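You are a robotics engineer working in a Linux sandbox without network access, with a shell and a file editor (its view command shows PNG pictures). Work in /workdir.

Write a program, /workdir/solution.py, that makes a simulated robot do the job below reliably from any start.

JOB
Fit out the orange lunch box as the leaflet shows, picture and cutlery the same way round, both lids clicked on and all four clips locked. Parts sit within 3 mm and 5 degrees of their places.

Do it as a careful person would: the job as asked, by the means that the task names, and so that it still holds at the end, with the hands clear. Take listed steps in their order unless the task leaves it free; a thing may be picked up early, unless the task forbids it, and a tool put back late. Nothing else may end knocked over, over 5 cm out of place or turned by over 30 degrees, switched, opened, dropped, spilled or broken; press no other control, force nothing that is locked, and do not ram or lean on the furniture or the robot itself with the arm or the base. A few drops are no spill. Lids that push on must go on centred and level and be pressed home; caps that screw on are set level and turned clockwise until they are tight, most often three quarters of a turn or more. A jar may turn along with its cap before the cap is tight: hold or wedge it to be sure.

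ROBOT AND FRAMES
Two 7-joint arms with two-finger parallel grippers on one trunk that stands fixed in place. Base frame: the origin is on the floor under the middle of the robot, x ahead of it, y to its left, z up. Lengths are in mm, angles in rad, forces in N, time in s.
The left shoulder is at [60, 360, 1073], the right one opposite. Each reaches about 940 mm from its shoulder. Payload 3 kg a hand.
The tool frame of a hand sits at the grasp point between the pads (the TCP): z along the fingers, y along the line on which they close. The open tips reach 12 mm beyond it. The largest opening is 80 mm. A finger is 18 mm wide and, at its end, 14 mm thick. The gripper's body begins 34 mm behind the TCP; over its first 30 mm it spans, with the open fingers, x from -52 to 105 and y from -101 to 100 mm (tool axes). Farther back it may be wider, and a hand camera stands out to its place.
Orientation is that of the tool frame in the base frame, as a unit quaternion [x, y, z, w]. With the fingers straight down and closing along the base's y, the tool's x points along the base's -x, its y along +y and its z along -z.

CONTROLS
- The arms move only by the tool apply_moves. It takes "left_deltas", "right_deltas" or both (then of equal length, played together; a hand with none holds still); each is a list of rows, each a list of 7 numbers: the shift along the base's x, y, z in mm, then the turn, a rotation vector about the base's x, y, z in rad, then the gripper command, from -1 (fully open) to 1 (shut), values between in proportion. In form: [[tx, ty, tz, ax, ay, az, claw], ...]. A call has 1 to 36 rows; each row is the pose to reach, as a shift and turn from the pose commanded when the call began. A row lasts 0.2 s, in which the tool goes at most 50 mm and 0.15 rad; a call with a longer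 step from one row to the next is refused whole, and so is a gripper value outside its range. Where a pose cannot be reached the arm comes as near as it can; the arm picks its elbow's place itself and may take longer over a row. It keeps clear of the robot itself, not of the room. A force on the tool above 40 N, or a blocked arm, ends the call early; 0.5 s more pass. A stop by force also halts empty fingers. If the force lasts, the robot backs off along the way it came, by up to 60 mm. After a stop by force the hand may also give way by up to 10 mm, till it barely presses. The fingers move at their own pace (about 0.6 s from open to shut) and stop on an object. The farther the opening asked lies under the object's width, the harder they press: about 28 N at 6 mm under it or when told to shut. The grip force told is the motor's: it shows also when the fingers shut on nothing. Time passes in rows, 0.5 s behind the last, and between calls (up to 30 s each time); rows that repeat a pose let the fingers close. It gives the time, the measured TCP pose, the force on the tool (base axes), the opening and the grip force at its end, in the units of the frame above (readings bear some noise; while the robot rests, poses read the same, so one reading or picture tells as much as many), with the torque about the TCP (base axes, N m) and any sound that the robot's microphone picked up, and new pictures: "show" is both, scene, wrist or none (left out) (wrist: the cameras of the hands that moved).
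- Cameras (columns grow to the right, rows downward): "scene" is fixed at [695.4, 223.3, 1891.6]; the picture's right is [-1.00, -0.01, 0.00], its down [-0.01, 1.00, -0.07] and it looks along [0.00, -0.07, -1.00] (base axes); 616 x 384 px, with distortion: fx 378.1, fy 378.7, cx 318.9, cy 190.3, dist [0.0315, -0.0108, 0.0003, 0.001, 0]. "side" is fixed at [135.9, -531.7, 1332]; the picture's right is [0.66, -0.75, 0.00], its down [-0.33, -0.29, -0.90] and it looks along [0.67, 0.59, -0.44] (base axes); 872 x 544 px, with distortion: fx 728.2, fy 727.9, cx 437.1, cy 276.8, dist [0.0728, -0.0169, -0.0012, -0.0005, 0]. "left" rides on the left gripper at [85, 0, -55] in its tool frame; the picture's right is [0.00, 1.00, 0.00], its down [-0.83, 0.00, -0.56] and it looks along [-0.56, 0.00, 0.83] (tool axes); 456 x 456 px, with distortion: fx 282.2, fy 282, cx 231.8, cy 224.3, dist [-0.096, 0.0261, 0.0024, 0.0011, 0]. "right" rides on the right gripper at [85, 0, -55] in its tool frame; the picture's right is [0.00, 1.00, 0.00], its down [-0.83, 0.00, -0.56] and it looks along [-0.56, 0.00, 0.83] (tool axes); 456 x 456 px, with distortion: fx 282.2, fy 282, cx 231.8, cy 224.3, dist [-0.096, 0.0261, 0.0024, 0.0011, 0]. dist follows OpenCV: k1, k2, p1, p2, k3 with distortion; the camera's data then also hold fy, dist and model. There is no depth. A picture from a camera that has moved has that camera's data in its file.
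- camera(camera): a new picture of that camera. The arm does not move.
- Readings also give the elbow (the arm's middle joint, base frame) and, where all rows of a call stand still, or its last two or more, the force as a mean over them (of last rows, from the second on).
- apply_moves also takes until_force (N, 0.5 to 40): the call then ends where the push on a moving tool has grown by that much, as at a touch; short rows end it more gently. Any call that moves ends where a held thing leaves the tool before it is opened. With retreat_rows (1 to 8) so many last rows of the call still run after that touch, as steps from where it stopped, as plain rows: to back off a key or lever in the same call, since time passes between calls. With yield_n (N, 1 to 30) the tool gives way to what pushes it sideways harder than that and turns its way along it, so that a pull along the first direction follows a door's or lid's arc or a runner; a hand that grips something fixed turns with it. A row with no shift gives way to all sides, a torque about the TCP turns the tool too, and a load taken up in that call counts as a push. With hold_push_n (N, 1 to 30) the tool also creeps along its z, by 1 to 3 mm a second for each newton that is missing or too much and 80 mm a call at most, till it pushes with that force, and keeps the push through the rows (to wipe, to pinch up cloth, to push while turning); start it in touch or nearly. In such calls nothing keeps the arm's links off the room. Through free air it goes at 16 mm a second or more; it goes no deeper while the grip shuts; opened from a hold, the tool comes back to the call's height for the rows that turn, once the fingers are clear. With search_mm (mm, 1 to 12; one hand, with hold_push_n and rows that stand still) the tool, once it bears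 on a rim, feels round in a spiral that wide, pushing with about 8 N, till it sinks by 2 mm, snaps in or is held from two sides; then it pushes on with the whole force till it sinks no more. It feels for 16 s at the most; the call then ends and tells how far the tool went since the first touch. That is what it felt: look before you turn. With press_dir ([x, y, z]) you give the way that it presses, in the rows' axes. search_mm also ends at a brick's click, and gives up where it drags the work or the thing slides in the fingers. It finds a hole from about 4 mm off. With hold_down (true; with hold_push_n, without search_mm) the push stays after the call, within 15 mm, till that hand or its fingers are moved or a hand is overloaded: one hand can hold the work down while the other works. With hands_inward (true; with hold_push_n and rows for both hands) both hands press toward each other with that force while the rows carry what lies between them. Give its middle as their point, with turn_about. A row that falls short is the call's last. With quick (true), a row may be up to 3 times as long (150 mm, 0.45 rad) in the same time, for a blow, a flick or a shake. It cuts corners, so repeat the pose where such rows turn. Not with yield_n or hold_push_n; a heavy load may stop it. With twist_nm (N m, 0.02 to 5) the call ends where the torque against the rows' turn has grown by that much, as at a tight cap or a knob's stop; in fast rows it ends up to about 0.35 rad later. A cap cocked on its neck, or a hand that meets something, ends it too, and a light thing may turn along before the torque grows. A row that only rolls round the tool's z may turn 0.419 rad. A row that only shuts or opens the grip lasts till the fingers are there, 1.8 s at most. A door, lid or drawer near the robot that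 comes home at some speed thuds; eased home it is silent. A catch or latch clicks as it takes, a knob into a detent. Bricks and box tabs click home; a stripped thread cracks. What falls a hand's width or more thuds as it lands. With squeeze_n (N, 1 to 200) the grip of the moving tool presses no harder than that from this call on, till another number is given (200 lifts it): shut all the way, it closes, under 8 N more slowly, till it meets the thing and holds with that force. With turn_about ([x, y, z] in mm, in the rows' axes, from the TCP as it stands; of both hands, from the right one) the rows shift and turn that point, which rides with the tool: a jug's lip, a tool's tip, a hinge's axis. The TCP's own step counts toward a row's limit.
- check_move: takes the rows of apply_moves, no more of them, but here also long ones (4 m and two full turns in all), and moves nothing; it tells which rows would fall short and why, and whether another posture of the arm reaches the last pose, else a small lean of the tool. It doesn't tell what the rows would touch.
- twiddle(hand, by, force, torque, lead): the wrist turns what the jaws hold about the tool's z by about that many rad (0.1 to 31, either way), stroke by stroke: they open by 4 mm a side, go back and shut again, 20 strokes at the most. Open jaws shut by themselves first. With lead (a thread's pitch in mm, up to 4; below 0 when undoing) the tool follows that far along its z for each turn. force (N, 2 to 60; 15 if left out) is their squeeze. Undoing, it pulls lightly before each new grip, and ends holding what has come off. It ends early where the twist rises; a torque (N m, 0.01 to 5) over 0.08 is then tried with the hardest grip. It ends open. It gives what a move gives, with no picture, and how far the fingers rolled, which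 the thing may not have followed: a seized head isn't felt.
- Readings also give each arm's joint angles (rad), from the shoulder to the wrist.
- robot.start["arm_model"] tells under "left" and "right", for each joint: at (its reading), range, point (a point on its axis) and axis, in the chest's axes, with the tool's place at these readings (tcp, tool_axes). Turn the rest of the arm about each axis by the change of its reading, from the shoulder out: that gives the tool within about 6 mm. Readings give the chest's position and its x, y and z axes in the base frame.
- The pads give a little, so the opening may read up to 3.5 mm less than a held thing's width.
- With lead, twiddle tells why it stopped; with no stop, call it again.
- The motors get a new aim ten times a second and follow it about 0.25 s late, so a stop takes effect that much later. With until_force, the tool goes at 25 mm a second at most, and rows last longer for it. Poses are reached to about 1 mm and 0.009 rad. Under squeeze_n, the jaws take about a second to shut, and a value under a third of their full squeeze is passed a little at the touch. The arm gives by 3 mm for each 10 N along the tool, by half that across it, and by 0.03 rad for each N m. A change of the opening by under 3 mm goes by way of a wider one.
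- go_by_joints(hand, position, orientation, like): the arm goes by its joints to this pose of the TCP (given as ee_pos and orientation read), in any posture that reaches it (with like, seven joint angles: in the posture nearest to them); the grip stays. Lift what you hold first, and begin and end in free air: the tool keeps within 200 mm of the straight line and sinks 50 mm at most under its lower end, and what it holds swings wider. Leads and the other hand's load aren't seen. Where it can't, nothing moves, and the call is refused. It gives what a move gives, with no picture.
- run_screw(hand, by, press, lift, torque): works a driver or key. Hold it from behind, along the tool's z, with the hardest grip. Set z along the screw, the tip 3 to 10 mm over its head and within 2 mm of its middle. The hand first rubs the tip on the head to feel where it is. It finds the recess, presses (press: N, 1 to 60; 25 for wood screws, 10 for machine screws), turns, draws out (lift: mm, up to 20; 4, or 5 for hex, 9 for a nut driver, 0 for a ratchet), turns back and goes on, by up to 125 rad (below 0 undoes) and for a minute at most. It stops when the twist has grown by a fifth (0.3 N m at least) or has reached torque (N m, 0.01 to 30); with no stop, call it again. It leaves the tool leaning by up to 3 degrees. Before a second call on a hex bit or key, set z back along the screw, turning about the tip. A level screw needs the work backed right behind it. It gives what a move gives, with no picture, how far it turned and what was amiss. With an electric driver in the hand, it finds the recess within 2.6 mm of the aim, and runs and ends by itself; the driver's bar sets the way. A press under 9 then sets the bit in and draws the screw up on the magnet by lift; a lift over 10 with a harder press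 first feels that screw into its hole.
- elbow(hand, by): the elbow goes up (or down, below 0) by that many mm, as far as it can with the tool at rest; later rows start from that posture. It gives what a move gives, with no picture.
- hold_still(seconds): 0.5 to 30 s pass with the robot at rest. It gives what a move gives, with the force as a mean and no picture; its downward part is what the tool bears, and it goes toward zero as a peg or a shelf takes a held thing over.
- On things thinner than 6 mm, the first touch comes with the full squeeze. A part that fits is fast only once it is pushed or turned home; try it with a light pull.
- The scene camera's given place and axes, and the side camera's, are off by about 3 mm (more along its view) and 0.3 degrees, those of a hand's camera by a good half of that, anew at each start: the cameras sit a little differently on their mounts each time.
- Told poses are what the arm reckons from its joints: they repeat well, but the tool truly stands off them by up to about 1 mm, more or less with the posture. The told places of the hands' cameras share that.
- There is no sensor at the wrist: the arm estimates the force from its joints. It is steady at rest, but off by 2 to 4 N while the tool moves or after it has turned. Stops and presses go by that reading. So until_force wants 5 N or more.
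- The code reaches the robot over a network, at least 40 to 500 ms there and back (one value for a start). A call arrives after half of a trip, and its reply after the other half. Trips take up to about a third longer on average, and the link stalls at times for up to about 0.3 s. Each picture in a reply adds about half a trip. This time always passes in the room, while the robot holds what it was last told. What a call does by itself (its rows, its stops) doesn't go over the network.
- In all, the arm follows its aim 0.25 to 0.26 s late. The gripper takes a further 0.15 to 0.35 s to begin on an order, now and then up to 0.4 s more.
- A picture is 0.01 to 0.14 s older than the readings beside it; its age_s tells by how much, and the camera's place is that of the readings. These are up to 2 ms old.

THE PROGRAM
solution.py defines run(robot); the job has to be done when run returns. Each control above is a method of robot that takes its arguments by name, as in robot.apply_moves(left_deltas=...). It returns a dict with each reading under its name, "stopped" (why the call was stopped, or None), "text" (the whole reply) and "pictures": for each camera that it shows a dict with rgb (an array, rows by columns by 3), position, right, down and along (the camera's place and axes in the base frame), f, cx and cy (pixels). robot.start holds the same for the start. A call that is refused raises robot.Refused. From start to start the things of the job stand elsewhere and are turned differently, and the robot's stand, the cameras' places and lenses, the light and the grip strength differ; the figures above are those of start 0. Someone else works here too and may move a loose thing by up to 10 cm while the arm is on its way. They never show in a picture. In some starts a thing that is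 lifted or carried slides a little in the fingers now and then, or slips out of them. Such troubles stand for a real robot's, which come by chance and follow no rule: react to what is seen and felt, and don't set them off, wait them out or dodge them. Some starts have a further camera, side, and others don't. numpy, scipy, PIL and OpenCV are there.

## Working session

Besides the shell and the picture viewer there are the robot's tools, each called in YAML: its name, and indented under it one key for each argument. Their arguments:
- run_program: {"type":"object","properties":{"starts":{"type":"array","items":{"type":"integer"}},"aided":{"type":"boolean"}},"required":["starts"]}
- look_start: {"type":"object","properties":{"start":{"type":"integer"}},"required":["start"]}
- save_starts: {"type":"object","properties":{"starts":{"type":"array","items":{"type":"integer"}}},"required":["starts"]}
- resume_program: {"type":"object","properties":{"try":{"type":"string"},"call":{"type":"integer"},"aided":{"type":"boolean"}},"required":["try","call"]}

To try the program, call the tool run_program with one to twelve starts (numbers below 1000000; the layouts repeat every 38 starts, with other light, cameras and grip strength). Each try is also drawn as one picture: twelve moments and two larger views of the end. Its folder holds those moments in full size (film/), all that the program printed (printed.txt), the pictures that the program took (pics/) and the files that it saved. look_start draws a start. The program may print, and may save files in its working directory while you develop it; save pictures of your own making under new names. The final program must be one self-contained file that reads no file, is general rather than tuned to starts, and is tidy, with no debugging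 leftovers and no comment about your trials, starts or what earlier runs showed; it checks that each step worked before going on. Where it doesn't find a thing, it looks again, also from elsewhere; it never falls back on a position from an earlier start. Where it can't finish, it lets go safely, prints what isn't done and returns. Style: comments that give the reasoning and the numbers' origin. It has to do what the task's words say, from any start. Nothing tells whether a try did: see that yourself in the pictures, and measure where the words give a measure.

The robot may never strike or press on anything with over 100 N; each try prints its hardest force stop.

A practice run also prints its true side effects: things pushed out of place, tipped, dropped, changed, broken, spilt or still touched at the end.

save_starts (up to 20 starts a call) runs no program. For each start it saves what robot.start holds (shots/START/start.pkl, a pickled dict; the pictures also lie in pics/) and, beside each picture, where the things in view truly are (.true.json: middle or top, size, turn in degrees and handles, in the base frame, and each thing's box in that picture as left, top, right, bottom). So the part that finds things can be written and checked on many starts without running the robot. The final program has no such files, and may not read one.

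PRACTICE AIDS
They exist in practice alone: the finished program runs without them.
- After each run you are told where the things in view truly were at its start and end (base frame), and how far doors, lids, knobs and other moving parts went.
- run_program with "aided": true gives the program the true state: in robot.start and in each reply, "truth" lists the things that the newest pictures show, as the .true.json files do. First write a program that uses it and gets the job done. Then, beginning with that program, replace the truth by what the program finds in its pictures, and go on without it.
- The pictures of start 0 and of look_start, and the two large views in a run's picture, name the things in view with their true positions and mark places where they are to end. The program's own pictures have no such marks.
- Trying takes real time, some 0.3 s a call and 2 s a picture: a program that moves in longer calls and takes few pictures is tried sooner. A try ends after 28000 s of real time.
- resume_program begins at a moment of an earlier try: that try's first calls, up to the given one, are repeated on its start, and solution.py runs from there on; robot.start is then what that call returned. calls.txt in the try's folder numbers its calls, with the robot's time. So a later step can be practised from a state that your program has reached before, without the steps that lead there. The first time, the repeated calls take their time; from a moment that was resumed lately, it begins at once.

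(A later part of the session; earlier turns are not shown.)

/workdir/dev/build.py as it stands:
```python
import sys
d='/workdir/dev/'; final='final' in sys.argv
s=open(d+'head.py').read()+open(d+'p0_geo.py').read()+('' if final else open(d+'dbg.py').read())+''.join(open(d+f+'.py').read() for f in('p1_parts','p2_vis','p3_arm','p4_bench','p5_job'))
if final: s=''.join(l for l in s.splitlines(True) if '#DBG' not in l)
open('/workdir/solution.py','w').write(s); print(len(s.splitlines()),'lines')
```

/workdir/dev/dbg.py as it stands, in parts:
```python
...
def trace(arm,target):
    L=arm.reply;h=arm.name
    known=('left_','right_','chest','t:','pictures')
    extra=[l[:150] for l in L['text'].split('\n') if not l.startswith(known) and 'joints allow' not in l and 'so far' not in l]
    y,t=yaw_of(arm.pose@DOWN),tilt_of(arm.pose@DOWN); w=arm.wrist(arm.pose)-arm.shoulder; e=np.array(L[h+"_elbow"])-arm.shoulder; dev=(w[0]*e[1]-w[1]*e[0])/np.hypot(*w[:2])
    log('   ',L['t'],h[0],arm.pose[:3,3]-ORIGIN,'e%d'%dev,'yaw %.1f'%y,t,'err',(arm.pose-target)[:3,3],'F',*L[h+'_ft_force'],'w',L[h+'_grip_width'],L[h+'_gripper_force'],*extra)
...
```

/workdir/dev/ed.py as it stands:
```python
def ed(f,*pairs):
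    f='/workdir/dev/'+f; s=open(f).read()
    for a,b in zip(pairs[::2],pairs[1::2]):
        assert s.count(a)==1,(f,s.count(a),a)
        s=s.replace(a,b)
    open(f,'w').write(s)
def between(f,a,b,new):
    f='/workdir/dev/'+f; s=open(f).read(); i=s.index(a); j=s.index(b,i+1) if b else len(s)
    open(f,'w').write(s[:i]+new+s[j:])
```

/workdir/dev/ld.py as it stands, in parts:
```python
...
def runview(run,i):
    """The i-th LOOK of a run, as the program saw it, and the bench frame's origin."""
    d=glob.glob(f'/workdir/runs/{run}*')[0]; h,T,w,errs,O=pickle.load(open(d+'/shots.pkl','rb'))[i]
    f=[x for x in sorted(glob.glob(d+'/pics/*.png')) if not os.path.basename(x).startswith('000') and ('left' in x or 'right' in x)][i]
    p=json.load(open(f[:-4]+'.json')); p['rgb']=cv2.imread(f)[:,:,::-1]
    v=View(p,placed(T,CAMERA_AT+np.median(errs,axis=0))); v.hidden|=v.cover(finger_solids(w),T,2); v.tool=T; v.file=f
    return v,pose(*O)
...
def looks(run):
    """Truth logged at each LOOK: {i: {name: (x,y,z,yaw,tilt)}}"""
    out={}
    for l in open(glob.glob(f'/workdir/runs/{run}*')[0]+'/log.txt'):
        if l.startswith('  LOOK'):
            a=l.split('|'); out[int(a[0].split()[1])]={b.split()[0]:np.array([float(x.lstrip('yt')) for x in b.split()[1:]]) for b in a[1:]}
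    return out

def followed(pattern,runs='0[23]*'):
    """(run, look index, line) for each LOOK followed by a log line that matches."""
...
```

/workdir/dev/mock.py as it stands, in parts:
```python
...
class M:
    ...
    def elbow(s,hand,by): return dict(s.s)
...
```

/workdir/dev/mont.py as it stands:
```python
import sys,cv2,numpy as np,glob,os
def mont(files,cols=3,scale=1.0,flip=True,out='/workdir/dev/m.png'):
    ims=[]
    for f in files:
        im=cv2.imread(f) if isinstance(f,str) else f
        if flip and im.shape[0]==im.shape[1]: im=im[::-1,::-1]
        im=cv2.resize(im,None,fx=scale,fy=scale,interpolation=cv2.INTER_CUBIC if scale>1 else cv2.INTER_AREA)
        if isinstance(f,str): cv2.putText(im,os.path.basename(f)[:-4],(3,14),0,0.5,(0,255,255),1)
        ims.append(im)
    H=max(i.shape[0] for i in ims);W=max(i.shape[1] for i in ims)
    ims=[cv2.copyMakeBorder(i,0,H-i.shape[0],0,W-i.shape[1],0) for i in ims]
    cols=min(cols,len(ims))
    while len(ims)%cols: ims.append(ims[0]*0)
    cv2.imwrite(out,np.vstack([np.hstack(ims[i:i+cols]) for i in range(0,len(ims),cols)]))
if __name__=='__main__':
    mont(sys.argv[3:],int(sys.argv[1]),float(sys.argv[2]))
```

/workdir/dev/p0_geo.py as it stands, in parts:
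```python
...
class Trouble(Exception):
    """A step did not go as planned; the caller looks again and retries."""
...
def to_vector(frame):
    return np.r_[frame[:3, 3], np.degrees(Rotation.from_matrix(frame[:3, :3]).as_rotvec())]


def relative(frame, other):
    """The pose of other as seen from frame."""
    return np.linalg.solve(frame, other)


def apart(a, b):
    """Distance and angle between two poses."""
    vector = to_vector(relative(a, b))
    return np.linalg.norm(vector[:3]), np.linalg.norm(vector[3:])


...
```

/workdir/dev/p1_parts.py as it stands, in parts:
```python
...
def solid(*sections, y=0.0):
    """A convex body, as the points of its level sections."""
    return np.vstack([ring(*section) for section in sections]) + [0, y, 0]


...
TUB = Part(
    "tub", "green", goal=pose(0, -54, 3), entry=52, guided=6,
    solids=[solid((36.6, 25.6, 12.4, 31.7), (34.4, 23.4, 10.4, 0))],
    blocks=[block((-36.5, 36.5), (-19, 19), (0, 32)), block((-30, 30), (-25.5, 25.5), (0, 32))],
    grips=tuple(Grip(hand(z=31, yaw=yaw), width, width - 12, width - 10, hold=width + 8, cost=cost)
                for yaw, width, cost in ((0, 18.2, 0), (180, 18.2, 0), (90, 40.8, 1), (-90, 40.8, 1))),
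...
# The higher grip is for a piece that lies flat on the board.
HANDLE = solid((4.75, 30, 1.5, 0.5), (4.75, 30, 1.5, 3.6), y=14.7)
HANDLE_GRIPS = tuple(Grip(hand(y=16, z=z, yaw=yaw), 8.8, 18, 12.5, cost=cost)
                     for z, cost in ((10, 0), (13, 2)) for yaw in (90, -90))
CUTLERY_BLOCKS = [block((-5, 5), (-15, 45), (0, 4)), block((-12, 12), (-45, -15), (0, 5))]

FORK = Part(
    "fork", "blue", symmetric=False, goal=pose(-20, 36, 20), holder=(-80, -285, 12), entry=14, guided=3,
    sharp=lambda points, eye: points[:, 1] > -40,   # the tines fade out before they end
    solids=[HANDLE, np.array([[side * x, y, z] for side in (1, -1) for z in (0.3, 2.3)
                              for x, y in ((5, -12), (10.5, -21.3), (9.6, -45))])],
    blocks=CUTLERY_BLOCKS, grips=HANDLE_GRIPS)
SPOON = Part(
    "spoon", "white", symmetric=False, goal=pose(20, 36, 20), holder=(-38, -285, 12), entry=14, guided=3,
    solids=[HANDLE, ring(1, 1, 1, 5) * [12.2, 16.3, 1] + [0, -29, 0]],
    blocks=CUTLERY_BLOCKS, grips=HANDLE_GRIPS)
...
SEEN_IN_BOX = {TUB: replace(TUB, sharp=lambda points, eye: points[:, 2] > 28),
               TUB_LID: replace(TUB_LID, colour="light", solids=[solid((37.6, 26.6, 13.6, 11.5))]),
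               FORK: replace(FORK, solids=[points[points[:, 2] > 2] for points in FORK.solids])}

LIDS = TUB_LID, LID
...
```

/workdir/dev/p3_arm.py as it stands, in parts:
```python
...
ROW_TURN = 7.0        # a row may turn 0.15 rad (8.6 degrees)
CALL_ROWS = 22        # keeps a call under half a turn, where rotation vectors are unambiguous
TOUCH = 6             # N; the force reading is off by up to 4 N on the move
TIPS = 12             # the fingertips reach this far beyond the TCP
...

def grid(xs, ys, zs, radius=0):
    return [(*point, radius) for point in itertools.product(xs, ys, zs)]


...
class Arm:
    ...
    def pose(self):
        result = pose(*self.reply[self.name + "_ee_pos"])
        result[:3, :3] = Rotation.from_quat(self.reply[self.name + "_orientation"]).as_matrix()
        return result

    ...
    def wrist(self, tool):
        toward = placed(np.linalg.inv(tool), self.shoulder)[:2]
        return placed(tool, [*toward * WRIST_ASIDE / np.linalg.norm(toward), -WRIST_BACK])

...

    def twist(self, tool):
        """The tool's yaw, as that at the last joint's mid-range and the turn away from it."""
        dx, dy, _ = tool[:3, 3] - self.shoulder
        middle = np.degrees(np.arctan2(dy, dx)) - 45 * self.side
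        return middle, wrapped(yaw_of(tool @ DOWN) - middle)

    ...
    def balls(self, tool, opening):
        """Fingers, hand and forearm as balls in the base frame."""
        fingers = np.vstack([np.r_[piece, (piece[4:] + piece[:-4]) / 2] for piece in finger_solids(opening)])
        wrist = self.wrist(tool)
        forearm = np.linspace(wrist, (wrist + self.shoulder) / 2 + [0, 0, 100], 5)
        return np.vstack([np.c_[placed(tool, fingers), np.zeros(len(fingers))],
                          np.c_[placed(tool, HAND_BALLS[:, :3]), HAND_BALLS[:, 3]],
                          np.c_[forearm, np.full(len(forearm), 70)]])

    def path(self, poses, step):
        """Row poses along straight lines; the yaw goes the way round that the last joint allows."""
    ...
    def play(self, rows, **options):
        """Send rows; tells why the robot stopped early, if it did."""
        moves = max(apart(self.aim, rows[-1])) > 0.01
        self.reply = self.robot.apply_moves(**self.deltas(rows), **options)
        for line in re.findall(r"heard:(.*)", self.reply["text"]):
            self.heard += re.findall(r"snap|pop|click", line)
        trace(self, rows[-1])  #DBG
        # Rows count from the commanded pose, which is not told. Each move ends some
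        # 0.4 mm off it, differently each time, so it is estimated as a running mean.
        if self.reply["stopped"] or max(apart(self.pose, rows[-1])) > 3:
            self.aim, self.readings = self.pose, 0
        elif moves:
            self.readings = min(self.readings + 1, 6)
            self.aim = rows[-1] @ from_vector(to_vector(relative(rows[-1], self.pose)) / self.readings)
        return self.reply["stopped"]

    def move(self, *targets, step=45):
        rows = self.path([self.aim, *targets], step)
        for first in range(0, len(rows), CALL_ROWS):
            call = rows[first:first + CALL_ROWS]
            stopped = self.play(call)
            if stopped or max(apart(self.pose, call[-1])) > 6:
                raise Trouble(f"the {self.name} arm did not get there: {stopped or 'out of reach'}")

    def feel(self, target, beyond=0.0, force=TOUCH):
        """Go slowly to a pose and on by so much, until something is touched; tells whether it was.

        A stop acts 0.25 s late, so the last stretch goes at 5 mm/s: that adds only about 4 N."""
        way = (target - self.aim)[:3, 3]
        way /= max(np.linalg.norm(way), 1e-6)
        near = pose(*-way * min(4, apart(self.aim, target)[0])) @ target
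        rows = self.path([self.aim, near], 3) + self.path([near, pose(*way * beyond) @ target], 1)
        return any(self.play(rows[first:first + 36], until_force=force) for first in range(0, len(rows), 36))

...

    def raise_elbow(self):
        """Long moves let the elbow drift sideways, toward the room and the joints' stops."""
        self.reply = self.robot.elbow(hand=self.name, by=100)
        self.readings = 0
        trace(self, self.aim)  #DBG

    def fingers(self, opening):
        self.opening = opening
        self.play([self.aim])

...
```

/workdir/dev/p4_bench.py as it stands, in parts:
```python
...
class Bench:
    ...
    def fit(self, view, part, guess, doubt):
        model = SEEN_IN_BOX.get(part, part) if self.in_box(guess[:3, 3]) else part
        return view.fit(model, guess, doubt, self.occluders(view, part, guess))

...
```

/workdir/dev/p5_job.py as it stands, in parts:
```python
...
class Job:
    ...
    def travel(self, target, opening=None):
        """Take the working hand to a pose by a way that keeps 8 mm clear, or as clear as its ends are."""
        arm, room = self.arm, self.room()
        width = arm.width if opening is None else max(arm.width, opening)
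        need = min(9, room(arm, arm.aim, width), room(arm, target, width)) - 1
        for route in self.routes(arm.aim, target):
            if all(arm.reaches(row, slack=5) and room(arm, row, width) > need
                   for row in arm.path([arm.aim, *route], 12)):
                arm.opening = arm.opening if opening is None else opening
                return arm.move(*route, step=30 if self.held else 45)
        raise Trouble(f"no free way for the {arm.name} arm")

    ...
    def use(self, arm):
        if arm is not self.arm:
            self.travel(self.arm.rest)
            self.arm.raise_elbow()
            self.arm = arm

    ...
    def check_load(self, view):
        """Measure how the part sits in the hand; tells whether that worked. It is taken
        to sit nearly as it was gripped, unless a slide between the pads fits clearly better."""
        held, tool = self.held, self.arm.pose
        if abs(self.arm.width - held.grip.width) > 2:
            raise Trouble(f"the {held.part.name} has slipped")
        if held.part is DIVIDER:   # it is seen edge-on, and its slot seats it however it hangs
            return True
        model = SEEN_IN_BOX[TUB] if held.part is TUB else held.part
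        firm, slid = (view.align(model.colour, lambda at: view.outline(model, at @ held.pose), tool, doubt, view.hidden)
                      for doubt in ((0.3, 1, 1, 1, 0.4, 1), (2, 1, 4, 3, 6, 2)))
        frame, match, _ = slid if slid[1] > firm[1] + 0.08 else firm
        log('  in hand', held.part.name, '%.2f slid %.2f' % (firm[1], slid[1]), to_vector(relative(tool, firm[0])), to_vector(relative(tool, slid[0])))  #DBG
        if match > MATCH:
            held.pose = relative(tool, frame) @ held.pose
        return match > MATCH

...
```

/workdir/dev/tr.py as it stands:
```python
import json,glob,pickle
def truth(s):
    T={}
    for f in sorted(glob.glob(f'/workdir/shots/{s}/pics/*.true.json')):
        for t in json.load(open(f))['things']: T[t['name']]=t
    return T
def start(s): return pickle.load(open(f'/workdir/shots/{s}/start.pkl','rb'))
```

```bash
cd /workdir/dev; cat ../runs/034_start46/log.txt | cut -c1-250; python3 -c "
import numpy as np
w=np.array([620,137]);e=np.array([297,25]);print((w[0]*e[1]-w[1]*e[0])/np.hypot(*w))"; cat mock.py
```

```text
    117.9 r [ 123.8 -372.7   35.5] e-46 yaw 76.1 [0.  0.3] err [-0.4 -0.3 -0.3] F 0.1 2.1 0.5 w 79.8 0.1 right hand out of reach, approached as far as the arm can: row 1 the right forearm leant on something, up to 4 N
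    123.2 r [-249.2 -481.   199.8] e16 yaw -0.1 [-0. -0.] err [ 0.8 -1.  -0.2] F -1.9 1.8 1.3 w 0.0 21.0
    127.5 r [-209.7 -479.9  103.7] e258 yaw -0.3 [ -0.4 -56. ] err [-139.7    0.1   23.7] F 2.4 0.9 -0.3 w 0.0 20.9 right hand out of reach, approached as far as the arm can: row 10 (row 10: joint 5 at its end (1 is at the shoulder); short by 14.0 mm
-39.67047135412416
"""Kinematic stand-in with flat-shaded pictures, for finding slips in the logic."""
import runpy,sys,os,time,numpy as np,cv2
from tr import *
os.makedirs('/tmp/mock',exist_ok=True); os.chdir('/tmp/mock')
globals().update({k:v for k,v in runpy.run_path('/workdir/solution.py').items() if not k.startswith('__')})
NAMES={BOX:('orange lunch box',25),LID:('balloon lunch box lid',5),DIVIDER:('lunch box divider',22),TUB:('pickle tub',16),TUB_LID:('pickle tub lid',6),FORK:('small fork',2),SPOON:('small spoon',3)}
COL={BOX:(200,110,20),LID:(170,200,210),DIVIDER:(210,200,195),TUB:(40,130,40),TUB_LID:(210,180,20),FORK:(40,100,190),SPOON:(210,200,195)}
A0=np.array([[0,1,0],[-.8265,0,-.5629],[-.5629,0,.8265]])
def truepose(n):
    TT=truth(n); b=np.array(TT['lunch box work board']['centre'])+[20,0,-10]; B=pose(*b); W={BOX:B}
    for p in PARTS:
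        if p.holder: W[p]=B@pose(*p.holder); continue
        t=TT[NAMES[p][0]]; c=np.array(t['centre'])-b; tl=t['tilt']
        v=[tl,0,0] if abs(c[1]+380)<abs(c[0]-85) else [0,tl,0]
        W[p]=from_vector(np.r_[t['centre'],v])@pose(yaw=t['yaw']+90)@pose(z=-NAMES[p][1])
    return W
class M:
    class Refused(Exception): pass
    def __init__(s,n,hook=None):
        s.s=dict(start(n)); s.W=truepose(n); s.B=s.W[BOX].copy(); s.held={}; s.calls=0; s.pics=0; s.hook=hook; s.snap=set(); s.clips=set()
        s.T={h:pose(*s.s[h+'_ee_pos'])@DOWN for h in('left','right')}; s.w={h:80. for h in s.T}
        s.fixed={c:p for c,p in s.s['pictures'].items() if c not in s.T}
        s.start=dict(s.s,pictures={c:s.pic(c) for c in s.s['pictures']})
    def pic(s,c):
        if c in s.T:
            T=s.T[c]; A=A0@T[:3,:3].T; p=dict(position=placed(T,CAMERA_AT+[1,-1,1.5]),right=A[0],down=A[1],along=A[2],f=282,cx=228,cy=228,rgb=np.zeros((456,456,3),np.uint8))
        else: p=dict(s.fixed[c],dist=[0]*5)
        v=View(p); H,W=p['rgb'].shape[:2]; im=np.full((H*3,W*3,3),(90,75,60),np.uint8)
        def fill(pts,F,col):
            P=placed(F,pts); z=(P-v.eye)@v.axes[2]-15
            if z.min()<0: P=np.array([a+(b-a)*za/(za-zb) for a,za in zip(P,z) for b,zb in zip(P,z) if za>0>zb]+list(P[z>0]))
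            if len(P)>2: cv2.fillConvexPoly(im,cv2.convexHull(np.int32(np.round((v.project(P)-20+.5)*3-.5))),col)
        fill(corners(block((-125,85),(-380,380),(-1,0))),s.B,(100,105,108))
        for part in sorted(s.W,key=lambda q:-1e9 if q is BOX else placed(s.W[q],np.vstack(q.solids))[:,2].max()):
            F=s.W[part]
            if part is LID:
                for k,b in zip([None,'far clip','near clip','left clip','right clip'],part.blocks):
                    if k not in s.clips: fill(corners(b),F,(200,30,25))
            if part is DIVIDER: fill(solid((50.3,1.4,.1,43.7),(45,1.4,.1,0)),F,(140,135,130) if lean(F)<45 else COL[part])
            for so in (SEEN_IN_BOX[part] if part is FORK and abs(relative(s.B,F)[1,3])<90 and F[2,3]<800 else part).solids: fill(so,F,COL[part])
            if part is TUB_LID: fill(so,F,(150,128,14)); fill(so[so[:,2]>10],F,COL[part])
            if part is BOX:
                for b in CRADLES: fill(corners(b),F,(150,75,10))
            for col,pt in part.marks: fill(ring(12,12,12,0)+pt,F,dict(red=(200,30,25),green=(40,130,40))[col])
        if c in s.T:
            w=s.w[c]/2
            for sg in(1,-1):
                fill(corners(block((-9,9),sorted((sg*(w+9.3),sg*(w+14))),(-20,10))),T,(170,170,170)); fill(corners(block((-9,9),sorted((sg*w,sg*(w+9.3))),(-4.1,10))),T,(30,30,30))
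        im=cv2.GaussianBlur(cv2.resize(im,(W,H),interpolation=cv2.INTER_AREA),(0,0),.6)
        return dict(p,rgb=im)
    def camera(s,camera): s.pics+=1; return dict(pictures={camera:s.pic(camera)},text='',stopped=None)
    def floor(s,part,F):
        b=Bench(s.B); b.where[BOX]=s.W[BOX]; return b.level(part,F[:3,3])
    def elbow(s,hand,by): return dict(s.s)
    def apply_moves(s,until_force=None,**k):
        s.calls+=1; s.s=dict(s.s,stopped=None,text='')
        for h in s.T:
            r=k.get(h+'_deltas')
            if r is None: continue
            r=np.array([[0]*7]+r); assert len(r)<=37,len(r); assert abs(r[:,6]).max()<=1
            d=np.diff(r,axis=0); assert np.linalg.norm(d[:,:3],axis=1).max()<=50 and np.linalg.norm(d[:,3:6],axis=1).max()<=.15
            T0=s.T[h]
            for row in r[1:]:
                T=from_vector(np.r_[0,0,0,np.degrees(row[3:6])])@T0; T[:3,3]=T0[:3,3]+row[:3]; s.T[h]=T; s.s['t']+=.2
                if h in s.held:
                    part,g,rel=s.held[h]; s.W[part]=T@rel
                    if part is TUB_LID and part in s.snap: s.W[TUB]=s.W[part]@pose(z=-29)
                    if until_force and placed(s.W[part],np.vstack([corners(b) for b in part.blocks]+[np.zeros((1,3))]))[:,2].min()<s.floor(part,s.W[part]): s.s['stopped']='touch'; break
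                elif until_force and s.w[h]<1:
                    if T[2,3]<781: s.s['stopped']='touch'
                    for part,top in((LID,10),(TUB_LID,12)):
                        x,y,z=relative(s.W[part],T)[:3,3]
                        if np.hypot(x,y)<10 and z<top+12: s.s['stopped']='touch'; s.s['text']='heard: snap'; s.snap.add(part)
                    x,y,z=relative(s.W[LID],T)[:3,3]
                    for n,c in {n:placed(H,(22,0,0)).round() for n,H in CLIPS.items()}.items():
                        if abs(x-c[0])<8 and abs(y-c[1])<(40 if c[0] else 8) and z<6 and n not in s.clips: s.clips.add(n); s.s['text']='heard: click'
                    if s.s['stopped']: break
            want=40-40*r[-1,6]
            if h in s.held:
                part,g,rel=s.held[h]
                if (want>g.width)!=(g.hold>g.width):
                    del s.held[h]; F=s.W[part]
                    if lean(F)<20 and not any(v[0] is part for v in s.held.values()): s.W[part]=pose(*F[:2,3],s.floor(part,F),yaw_of(F))
            else:
                for part in PARTS:
                    for g in part.grips+part.spare_grips:
                        if abs(g.hold-want)<.1 and abs(s.w[h]-g.enter)<.1 and max(apart(s.W[part]@g.tool,T))<4.5: s.held[h]=part,g,relative(T,s.W[part])
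            s.w[h]=s.held[h][1].width if h in s.held else want
            if s.hook: s.hook(s,h)
            s.s[h+'_ee_pos']=T[:3,3].tolist(); s.s[h+'_orientation']=Rotation.from_matrix(T[:3,:3]).as_quat().tolist(); s.s[h+'_grip_width']=s.w[h]
        return s.s
    def report(s):
        return ' '.join('%s %.1f'%(p.name,apart(s.W[BOX]@p.goal,s.W[p])[0]) for p in PARTS)+' calls %d pics %d'%(s.calls,s.pics)
if __name__=='__main__':
    for n in map(int,sys.argv[1:]):
        t=time.time(); m=M(n); run(m); print(n,m.report(),'%.0f s'%(time.time()-t))
```

```bash
cd /workdir/dev; python3 - <<'E'
s=open('t.py').read()
E
cat > t.py <<'E'
from ld import *
for part,key in ((FORK,'fork'),(SPOON,'spoon')):
    V={'holder':[],'box':[]}
    for run,i,l in followed('measure '+part.name,'03[0-2]*'):
        v,B=runview(run,i); T=looks(run)[i]
        if key not in T: continue
        t=T[key]; inbox=t[2]>788
        V['box' if inbox else 'holder'].append((v,pose(t[0],t[1],769+(20 if inbox else 12),t[3])))
    for where,vs in V.items():
      for name,H in (('top',solid((5,30,1.5,3.6),y=15)),('top3',solid((5,30,1.5,3),y=15)),('top3 4.9',solid((4.9,30,1.5,3),y=15)),('2',solid((4.9,30,1.5,2),(4.9,30,1.5,3.6),y=15))):
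        P=replace(part,solids=[H,part.solids[1]]); R=[]
        if where=='box' and part is FORK: P=replace(P, solids=[points[points[:, 2] > 2] for points in P.solids])
        for v,G in vs:
            F,m,s=v.fit(P,G,(3,3,.6,.1,.1,3)); R.append([m,*to_vector(relative(G,F))[[0,1,2,5]]])
        print(key,where,len(vs),name,np.mean(R,0),np.std(R,0))
E
python3 t.py
```

```text
fork holder 5 top [ 0.92  0.2  -0.54 -0.01 -0.07] [0.04 0.34 0.57 0.14 0.1 ]
fork holder 5 top3 [ 0.91  0.2  -0.77  0.03 -0.07] [0.03 0.34 0.43 0.15 0.1 ]
fork holder 5 top3 4.9 [ 0.92  0.2  -0.55  0.2  -0.05] [0.02 0.34 0.39 0.16 0.1 ]
fork holder 5 2 [ 0.92  0.2  -0.87  0.17 -0.06] [0.03 0.34 0.41 0.17 0.1 ]
fork box 14 top [ 0.97 -0.05 -0.59 -0.14  0.03] [0.01 0.44 0.66 0.12 0.36]
fork box 14 top3 [ 0.98  0.05 -0.49 -0.09 -0.13] [0.01 0.42 0.71 0.11 0.38]
fork box 14 top3 4.9 [ 0.98  0.03 -0.5  -0.01 -0.14] [0.01 0.43 0.7  0.12 0.38]
fork box 14 2 [ 0.97 -0.07 -0.6  -0.06  0.02] [0.01 0.44 0.66 0.14 0.37]
spoon holder 5 top [ 0.98  0.07  0.42  0.41 -0.06] [0.01 0.25 0.29 0.17 0.09]
spoon holder 5 top3 [ 0.98  0.07  0.28  0.35 -0.07] [0.01 0.25 0.29 0.17 0.1 ]
spoon holder 5 top3 4.9 [ 0.98  0.06  0.41  0.5  -0.08] [0.01 0.25 0.25 0.15 0.1 ]
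spoon holder 5 2 [ 0.99  0.06  0.13  0.31 -0.08] [0.01 0.25 0.27 0.18 0.1 ]
spoon box 5 top [ 0.98 -0.29 -0.56 -0.01 -0.04] [0.   0.53 0.25 0.08 0.17]
spoon box 5 top3 [ 0.99 -0.12 -0.49  0.11 -0.32] [0.   0.54 0.25 0.1  0.15]
spoon box 5 top3 4.9 [ 0.98 -0.14 -0.51  0.16 -0.33] [0.01 0.54 0.25 0.09 0.16]
spoon box 5 2 [ 0.96  0.06 -0.57 -0.09 -0.41] [0.   0.52 0.25 0.08 0.14]
```

```bash
cd /workdir/dev; python3 - <<'E'
from ed import *
ed('p1_parts.py',
'''HANDLE = solid((4.75, 30, 1.5, 0.5), (4.75, 30, 1.5, 3.6), y=14.7)
HANDLE_GRIPS''','HANDLE_GRIPS',
'''CUTLERY_BLOCKS = [''','''HANDLE = solid((5, 30, 1.5, 3), y=15)   # its top; the sides are in the shade until it is lifted
CUTLERY_BLOCKS = [''',
'''np.array([[side * x, y, z] for side in (1, -1) for z in (0.3, 2.3)
                              for x, y in ((5, -12), (10.5, -21.3), (9.6, -45))])],''',
'''np.array([[side * x, y, 2] for side in (1, -1) for x, y in ((5, -12), (10.5, -21.3), (9.6, -45))])],''',
'''solids=[solid((37.6, 26.6, 13.6, 11.5))]),
               FORK: replace(FORK, solids=[points[points[:, 2] > 2] for points in FORK.solids])}
''','''solids=[solid((37.6, 26.6, 13.6, 11.5))])}
SEEN_IN_HAND = {part: replace(part, solids=[solid((5, 30, 1.5, 0), (5, 30, 1.5, 3.6), y=15), part.solids[1]])
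                for part in (FORK, SPOON)} | {TUB: SEEN_IN_BOX[TUB]}
''')
ed('p5_job.py','model = SEEN_IN_BOX[TUB] if held.part is TUB else held.part','model = SEEN_IN_HAND.get(held.part, held.part)',
'return arm.move(*route, step=30 if self.held else 45)','return arm.cruise(route, step=30 if self.held else 45)',
'''            self.arm.raise_elbow()
''','')
ed('p3_arm.py',
'''        if self.reply["stopped"] or max(apart(self.pose, rows[-1])) > 3:
            self.aim, self.readings = self.pose, 0
        elif moves:''','''        if self.reply["stopped"] or (not options and max(apart(self.pose, rows[-1])) > 3):
            self.aim, self.readings = self.pose, 0
        elif options:   # feeling its way, the arm may be giving under a push
            self.aim = rows[-1]
        elif moves:''',
'np.c_[forearm, np.full(len(forearm), 70)]])','np.c_[forearm, np.linspace(70, 130, 5)]])   # 60 thick, and room for the elbow\'s drift',
'''CALL_ROWS = 22        # keeps a call under half a turn, where rotation vectors are unambiguous
''','''CALL_ROWS = 36        # the most that a call takes
''',
'''rows[first:first + 36], until_force=force) for first in range(0, len(rows), 36))''','''call, until_force=force) for call in batches(rows, CALL_ROWS))''',
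'''def grid(''','''def batches(items, size):
    return [items[first:first + size] for first in range(0, len(items), size)]


def grid(''')
between('p3_arm.py','    def move(','    def feel(','''    def follow(self, rows):
        stopped = self.play(rows)
        if stopped or max(apart(self.pose, rows[-1])) > 6:
            raise Trouble(f"the {self.name} arm did not get there: {stopped or 'out of reach'}")

    def move(self, *targets, step=45):
        for rows in batches(self.path([self.aim, *targets], step), CALL_ROWS):
            self.follow(rows)

    def cruise(self, route, step):
        """A long move. The elbow drifts sideways by up to 5 mm a row, toward the
        room and the joints' stops, so it is raised again on the way."""
        for rows in batches(self.path([self.aim, *route], step), 6):
            self.follow(rows)
            for _ in range(2):   # a call brings it back by about 35 mm
                if self.elbow_drift() > 30:
                    self.reply, self.readings = self.robot.elbow(hand=self.name, by=100), 0
                    trace(self, self.aim)  #DBG

''')
between('p3_arm.py','    def raise_elbow(','    def fingers(','')
ed('p3_arm.py','''    def twist(self, tool):''','''    def elbow_drift(self):
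        """How far the elbow stands beside the upright plane through shoulder and wrist."""
        (x, y, _), (ex, ey, _) = [self.wrist(self.pose), self.reply[self.name + "_elbow"]] - self.shoulder
        return abs(x * ey - y * ex) / np.hypot(x, y)

    def twist(self, tool):''')
ed('mock.py',"s.s[h+'_grip_width']=s.w[h]","s.s[h+'_grip_width']=s.w[h]; sh=np.array([60,360 if h=='left' else -360,1073]); s.s[h+'_elbow']=(sh+[0,0,300]).tolist()")
ed('dbg.py',"and 'so far' not in l]","and 'so far' not in l and not l.endswith('can: row 1')]")
E
python3 build.py; (python3 mock.py 0 6 8 > /tmp/a.txt 2>&1 &  python3 mock.py 26 1 31; wait; cat /tmp/a.txt)
```

```text
1306 lines
Traceback (most recent call last):
  File "/workdir/dev/mock.py", line 96, in <module>
    t=time.time(); m=M(n); run(m); print(n,m.report(),'%.0f s'%(time.time()-t))
                           ~~~^^^
  File "/workdir/solution.py", line 1302, in run
    stage()
    ~~~~~^^
  File "/workdir/solution.py", line 1291, in run
    self.do(step)
    ~~~~~~~^^^^^^
  File "/workdir/solution.py", line 1274, in do
    self.inspect(latest=step)
    ~~~~~~~~~~~~^^^^^^^^^^^^^
  File "/workdir/solution.py", line 969, in inspect
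    view = self.look_at(bench.where[BOX][:3, 3], 160)
  File "/workdir/solution.py", line 892, in look_at
    return self.without_load(arm.look())
                             ~~~~~~~~^^
  File "/workdir/solution.py", line 666, in look
    reply = self.robot.camera(camera=self.name)
  File "/workdir/dev/mock.py", line 51, in camera
    def camera(s,camera): s.pics+=1; return dict(pictures={camera:s.pic(camera)},text='',stopped=None)
                                                                  ~~~~~^^^^^^^^
  File "/workdir/dev/mock.py", line 40, in pic
    for so in (SEEN_IN_BOX[part] if part is FORK and abs(relative(s.B,F)[1,3])<90 and F[2,3]<800 else part).solids: fill(so,F,COL[part])
               ~~~~~~~~~~~^^^^^^
KeyError: <<run_path>.Part object at 0x7f60bef92650>Traceback (most recent call last):
  File "/workdir/dev/mock.py", line 96, in <module>
    t=time.time(); m=M(n); run(m); print(n,m.report(),'%.0f s'%(time.time()-t))
                           ~~~^^^
  File "/workdir/solution.py", line 1302, in run
    stage()
    ~~~~~^^
  File "/workdir/solution.py", line 1291, in run
    self.do(step)
    ~~~~~~~^^^^^^
  File "/workdir/solution.py", line 1274, in do
    self.inspect(latest=step)
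    ~~~~~~~~~~~~^^^^^^^^^^^^^
  File "/workdir/solution.py", line 969, in inspect
    view = self.look_at(bench.where[BOX][:3, 3], 160)
  File "/workdir/solution.py", line 892, in look_at
    return self.without_load(arm.look())
                             ~~~~~~~~^^
  File "/workdir/solution.py", line 666, in look
    reply = self.robot.camera(camera=self.name)
  File "/workdir/dev/mock.py", line 51, in camera
    def camera(s,camera): s.pics+=1; return dict(pictures={camera:s.pic(camera)},text='',stopped=None)
                                                                  ~~~~~^^^^^^^^
  File "/workdir/dev/mock.py", line 40, in pic
    for so in (SEEN_IN_BOX[part] if part is FORK and abs(relative(s.B,F)[1,3])<90 and F[2,3]<800 else part).solids: fill(so,F,COL[part])
               ~~~~~~~~~~~^^^^^^
KeyError: <<run_path>.Part object at 0x7f7fbba8a650>
```

```bash
cd /workdir/dev; python3 - <<'E'
from ed import *
ed('mock.py',"(SEEN_IN_BOX[part] if part is FORK and abs(relative(s.B,F)[1,3])<90 and F[2,3]<800 else part)","(SEEN_IN_HAND[part] if part in (FORK,SPOON) and F[2,3]>800 else part)")
E
(python3 mock.py 0 6 8 > /tmp/a.txt 2>&1 &  python3 mock.py 26 1 31; wait; cat /tmp/a.txt) | tail -20; cat tr.py
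```

```text
The lunch box is fitted out and locked.
26 divider 0.5 tub 0.2 tub lid 0.3 fork 0.1 spoon 0.0 box lid 0.4 calls 182 pics 28 9 s
The lunch box is fitted out and locked.
1 divider 1.3 tub 0.3 tub lid 0.4 fork 0.0 spoon 0.0 box lid 0.5 calls 161 pics 26 8 s
The lunch box is fitted out and locked.
31 divider 0.5 tub 0.2 tub lid 0.4 fork 0.1 spoon 0.0 box lid 0.4 calls 180 pics 28 10 s
The lunch box is fitted out and locked.
0 divider 0.7 tub 0.2 tub lid 0.3 fork 0.0 spoon 0.0 box lid 0.4 calls 207 pics 30 10 s
The lunch box is fitted out and locked.
6 divider 0.5 tub 0.1 tub lid 0.2 fork 0.0 spoon 0.0 box lid 0.4 calls 170 pics 26 8 s
tub lid: the box's contents have shifted
divider: neither hand can take the divider as it lies
divider: neither hand can take the divider as it lies
divider: neither hand can take the divider as it lies
divider: neither hand can take the divider as it lies
divider: neither hand can take the divider as it lies
Not done: divider, tub lid, fork, spoon, box lid, near clip, far clip, right clip, left clip
8 divider 0.6 tub 0.1 tub lid 134.3 fork 326.7 spoon 326.3 box lid 251.1 calls 110 pics 37 12 s
import json,glob,pickle
def truth(s):
    T={}
    for f in sorted(glob.glob(f'/workdir/shots/{s}/pics/*.true.json')):
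        for t in json.load(open(f))['things']: T[t['name']]=t
    return T
def start(s): return pickle.load(open(f'/workdir/shots/{s}/start.pkl','rb'))
```

```bash
cd /workdir/dev; python3 mock.py 8 >/dev/null; grep -n -A22 "STEP tub lid" /tmp/mock/log.txt | grep -v "^[0-9]*-    [0-9]" | cut -c1-200; grep -E "confirm|INSPECT|measure divider" /tmp/mock/log.txt | head -20 | cut -c1-200
```

```text
94:STEP tub lid
95-PLAN tub lid right [  0.    0.   20.5  -0.   -0.  -90. ] 75 None
103-  LOOK 8
104-  measure tub lid free 1.00 flat 1.00 seen 1.00 [ 125.9 -376.    -9.     0.     0.   165.9] free-flat [-0.   0.1  0.6 -0.   0.2 -0.1]
112-  LOOK 9
113-  in hand tub lid 0.99 slid 0.99 [-0.  -0.  -0.4  0.  -0.1  0. ] [-0.  -0.  -0.4  0.  -0.1  0. ]
114-  confirm orange box 0.90 seen 0.68 [ 0.1 -0.   0.4 -0.   0.   0. ]
115-  confirm tub 0.43 seen 1.00 [ 0.3 -0.1  0.5  0.  -0.  -0.1]
  measure divider free 1.00 flat 1.00 seen 1.00 [  -4.5 -160.     0.     0.     0.    -0.1] free-flat [-2.1 -0.   2.4  0.   0.2  0. ]
  confirm orange box 1.00 seen 0.90 [-0.  -0.   0.4  0.  -0.   0. ]
  measure divider free 0.96 flat 0.97 seen 1.00 [  0.6 -18.    3.    0.    0.    0.1] free-flat [-3.5  0.5  5.4 -0.1 -3.3  0.3]
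INSPECT divider 0.7 mm 0.1 deg [0.7 0.  0.  0.  0.  0.1]
  confirm orange box 0.91 seen 0.69 [ 0.   0.   0.3  0.   0.  -0. ]
INSPECT tub 0.3 mm 0.1 deg [  0.3  -0.2   0.    0.    0.  179.9]
  measure divider free 0.98 flat 0.97 seen 1.00 [  0.9 -18.1   3.    0.    0.    0.1] free-flat [-2.3  0.3  3.5 -0.1 -1.4  0.1]
INSPECT divider 1.0 mm 0.1 deg [ 1.  -0.1  0.   0.   0.   0.1]
  confirm orange box 0.90 seen 0.68 [ 0.1 -0.   0.4 -0.   0.   0. ]
  confirm tub 0.43 seen 1.00 [ 0.3 -0.1  0.5  0.  -0.  -0.1]
INSPECT tub 0.2 mm 0.4 deg [  0.2  -0.    0.    0.    0.  179.6]
  measure divider free 0.97 flat 0.91 seen 0.38 [  4.2 -18.1   3.    0.    0.   -0. ] free-flat [-0.  -1.4 26.3  0.1 27.5  2.2]
INSPECT divider 26.7 mm 27.6 deg [ 4.4 -1.5 26.3  0.1 27.5  2.2]
  measure divider free 0.78 flat 0.97 seen 1.00 [  1.1 -18.    3.    0.    0.    0.1] free-flat [ 0.4 -0.4 20.3 -0.2 15.8  0.3]
  measure divider free 1.00 flat 0.99 seen 1.00 [  0.2 -18.    3.    0.    0.    0.1] free-flat [-0.6 -0.   1.5  0.   3.5  0. ]
  measure divider free 1.00 flat 0.99 seen 1.00 [  0.3 -18.    3.    0.    0.    0.1] free-flat [-1.3 -0.   2.1  0.   3.4  0. ]
  measure divider free 0.99 flat 0.99 seen 1.00 [  0.  -18.    3.    0.    0.    0.1] free-flat [-2.3 -0.   3.6  0.   4.3  0. ]
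  measure divider free 0.99 flat 0.99 seen 1.00 [  0.9 -18.    3.    0.    0.    0.1] free-flat [-3.1 -0.   4.1  0.   3.8  0. ]
  measure divider free 0.99 flat 0.99 seen 1.00 [  0.9 -18.    3.    0.    0.    0.1] free-flat [-2.5 -0.   3.6  0.   4.   0. ]
  measure divider free 1.00 flat 0.99 seen 1.00 [  1.1 -18.    3.    0.    0.    0.1] free-flat [-1.3 -0.   2.   0.   3.   0. ]
```

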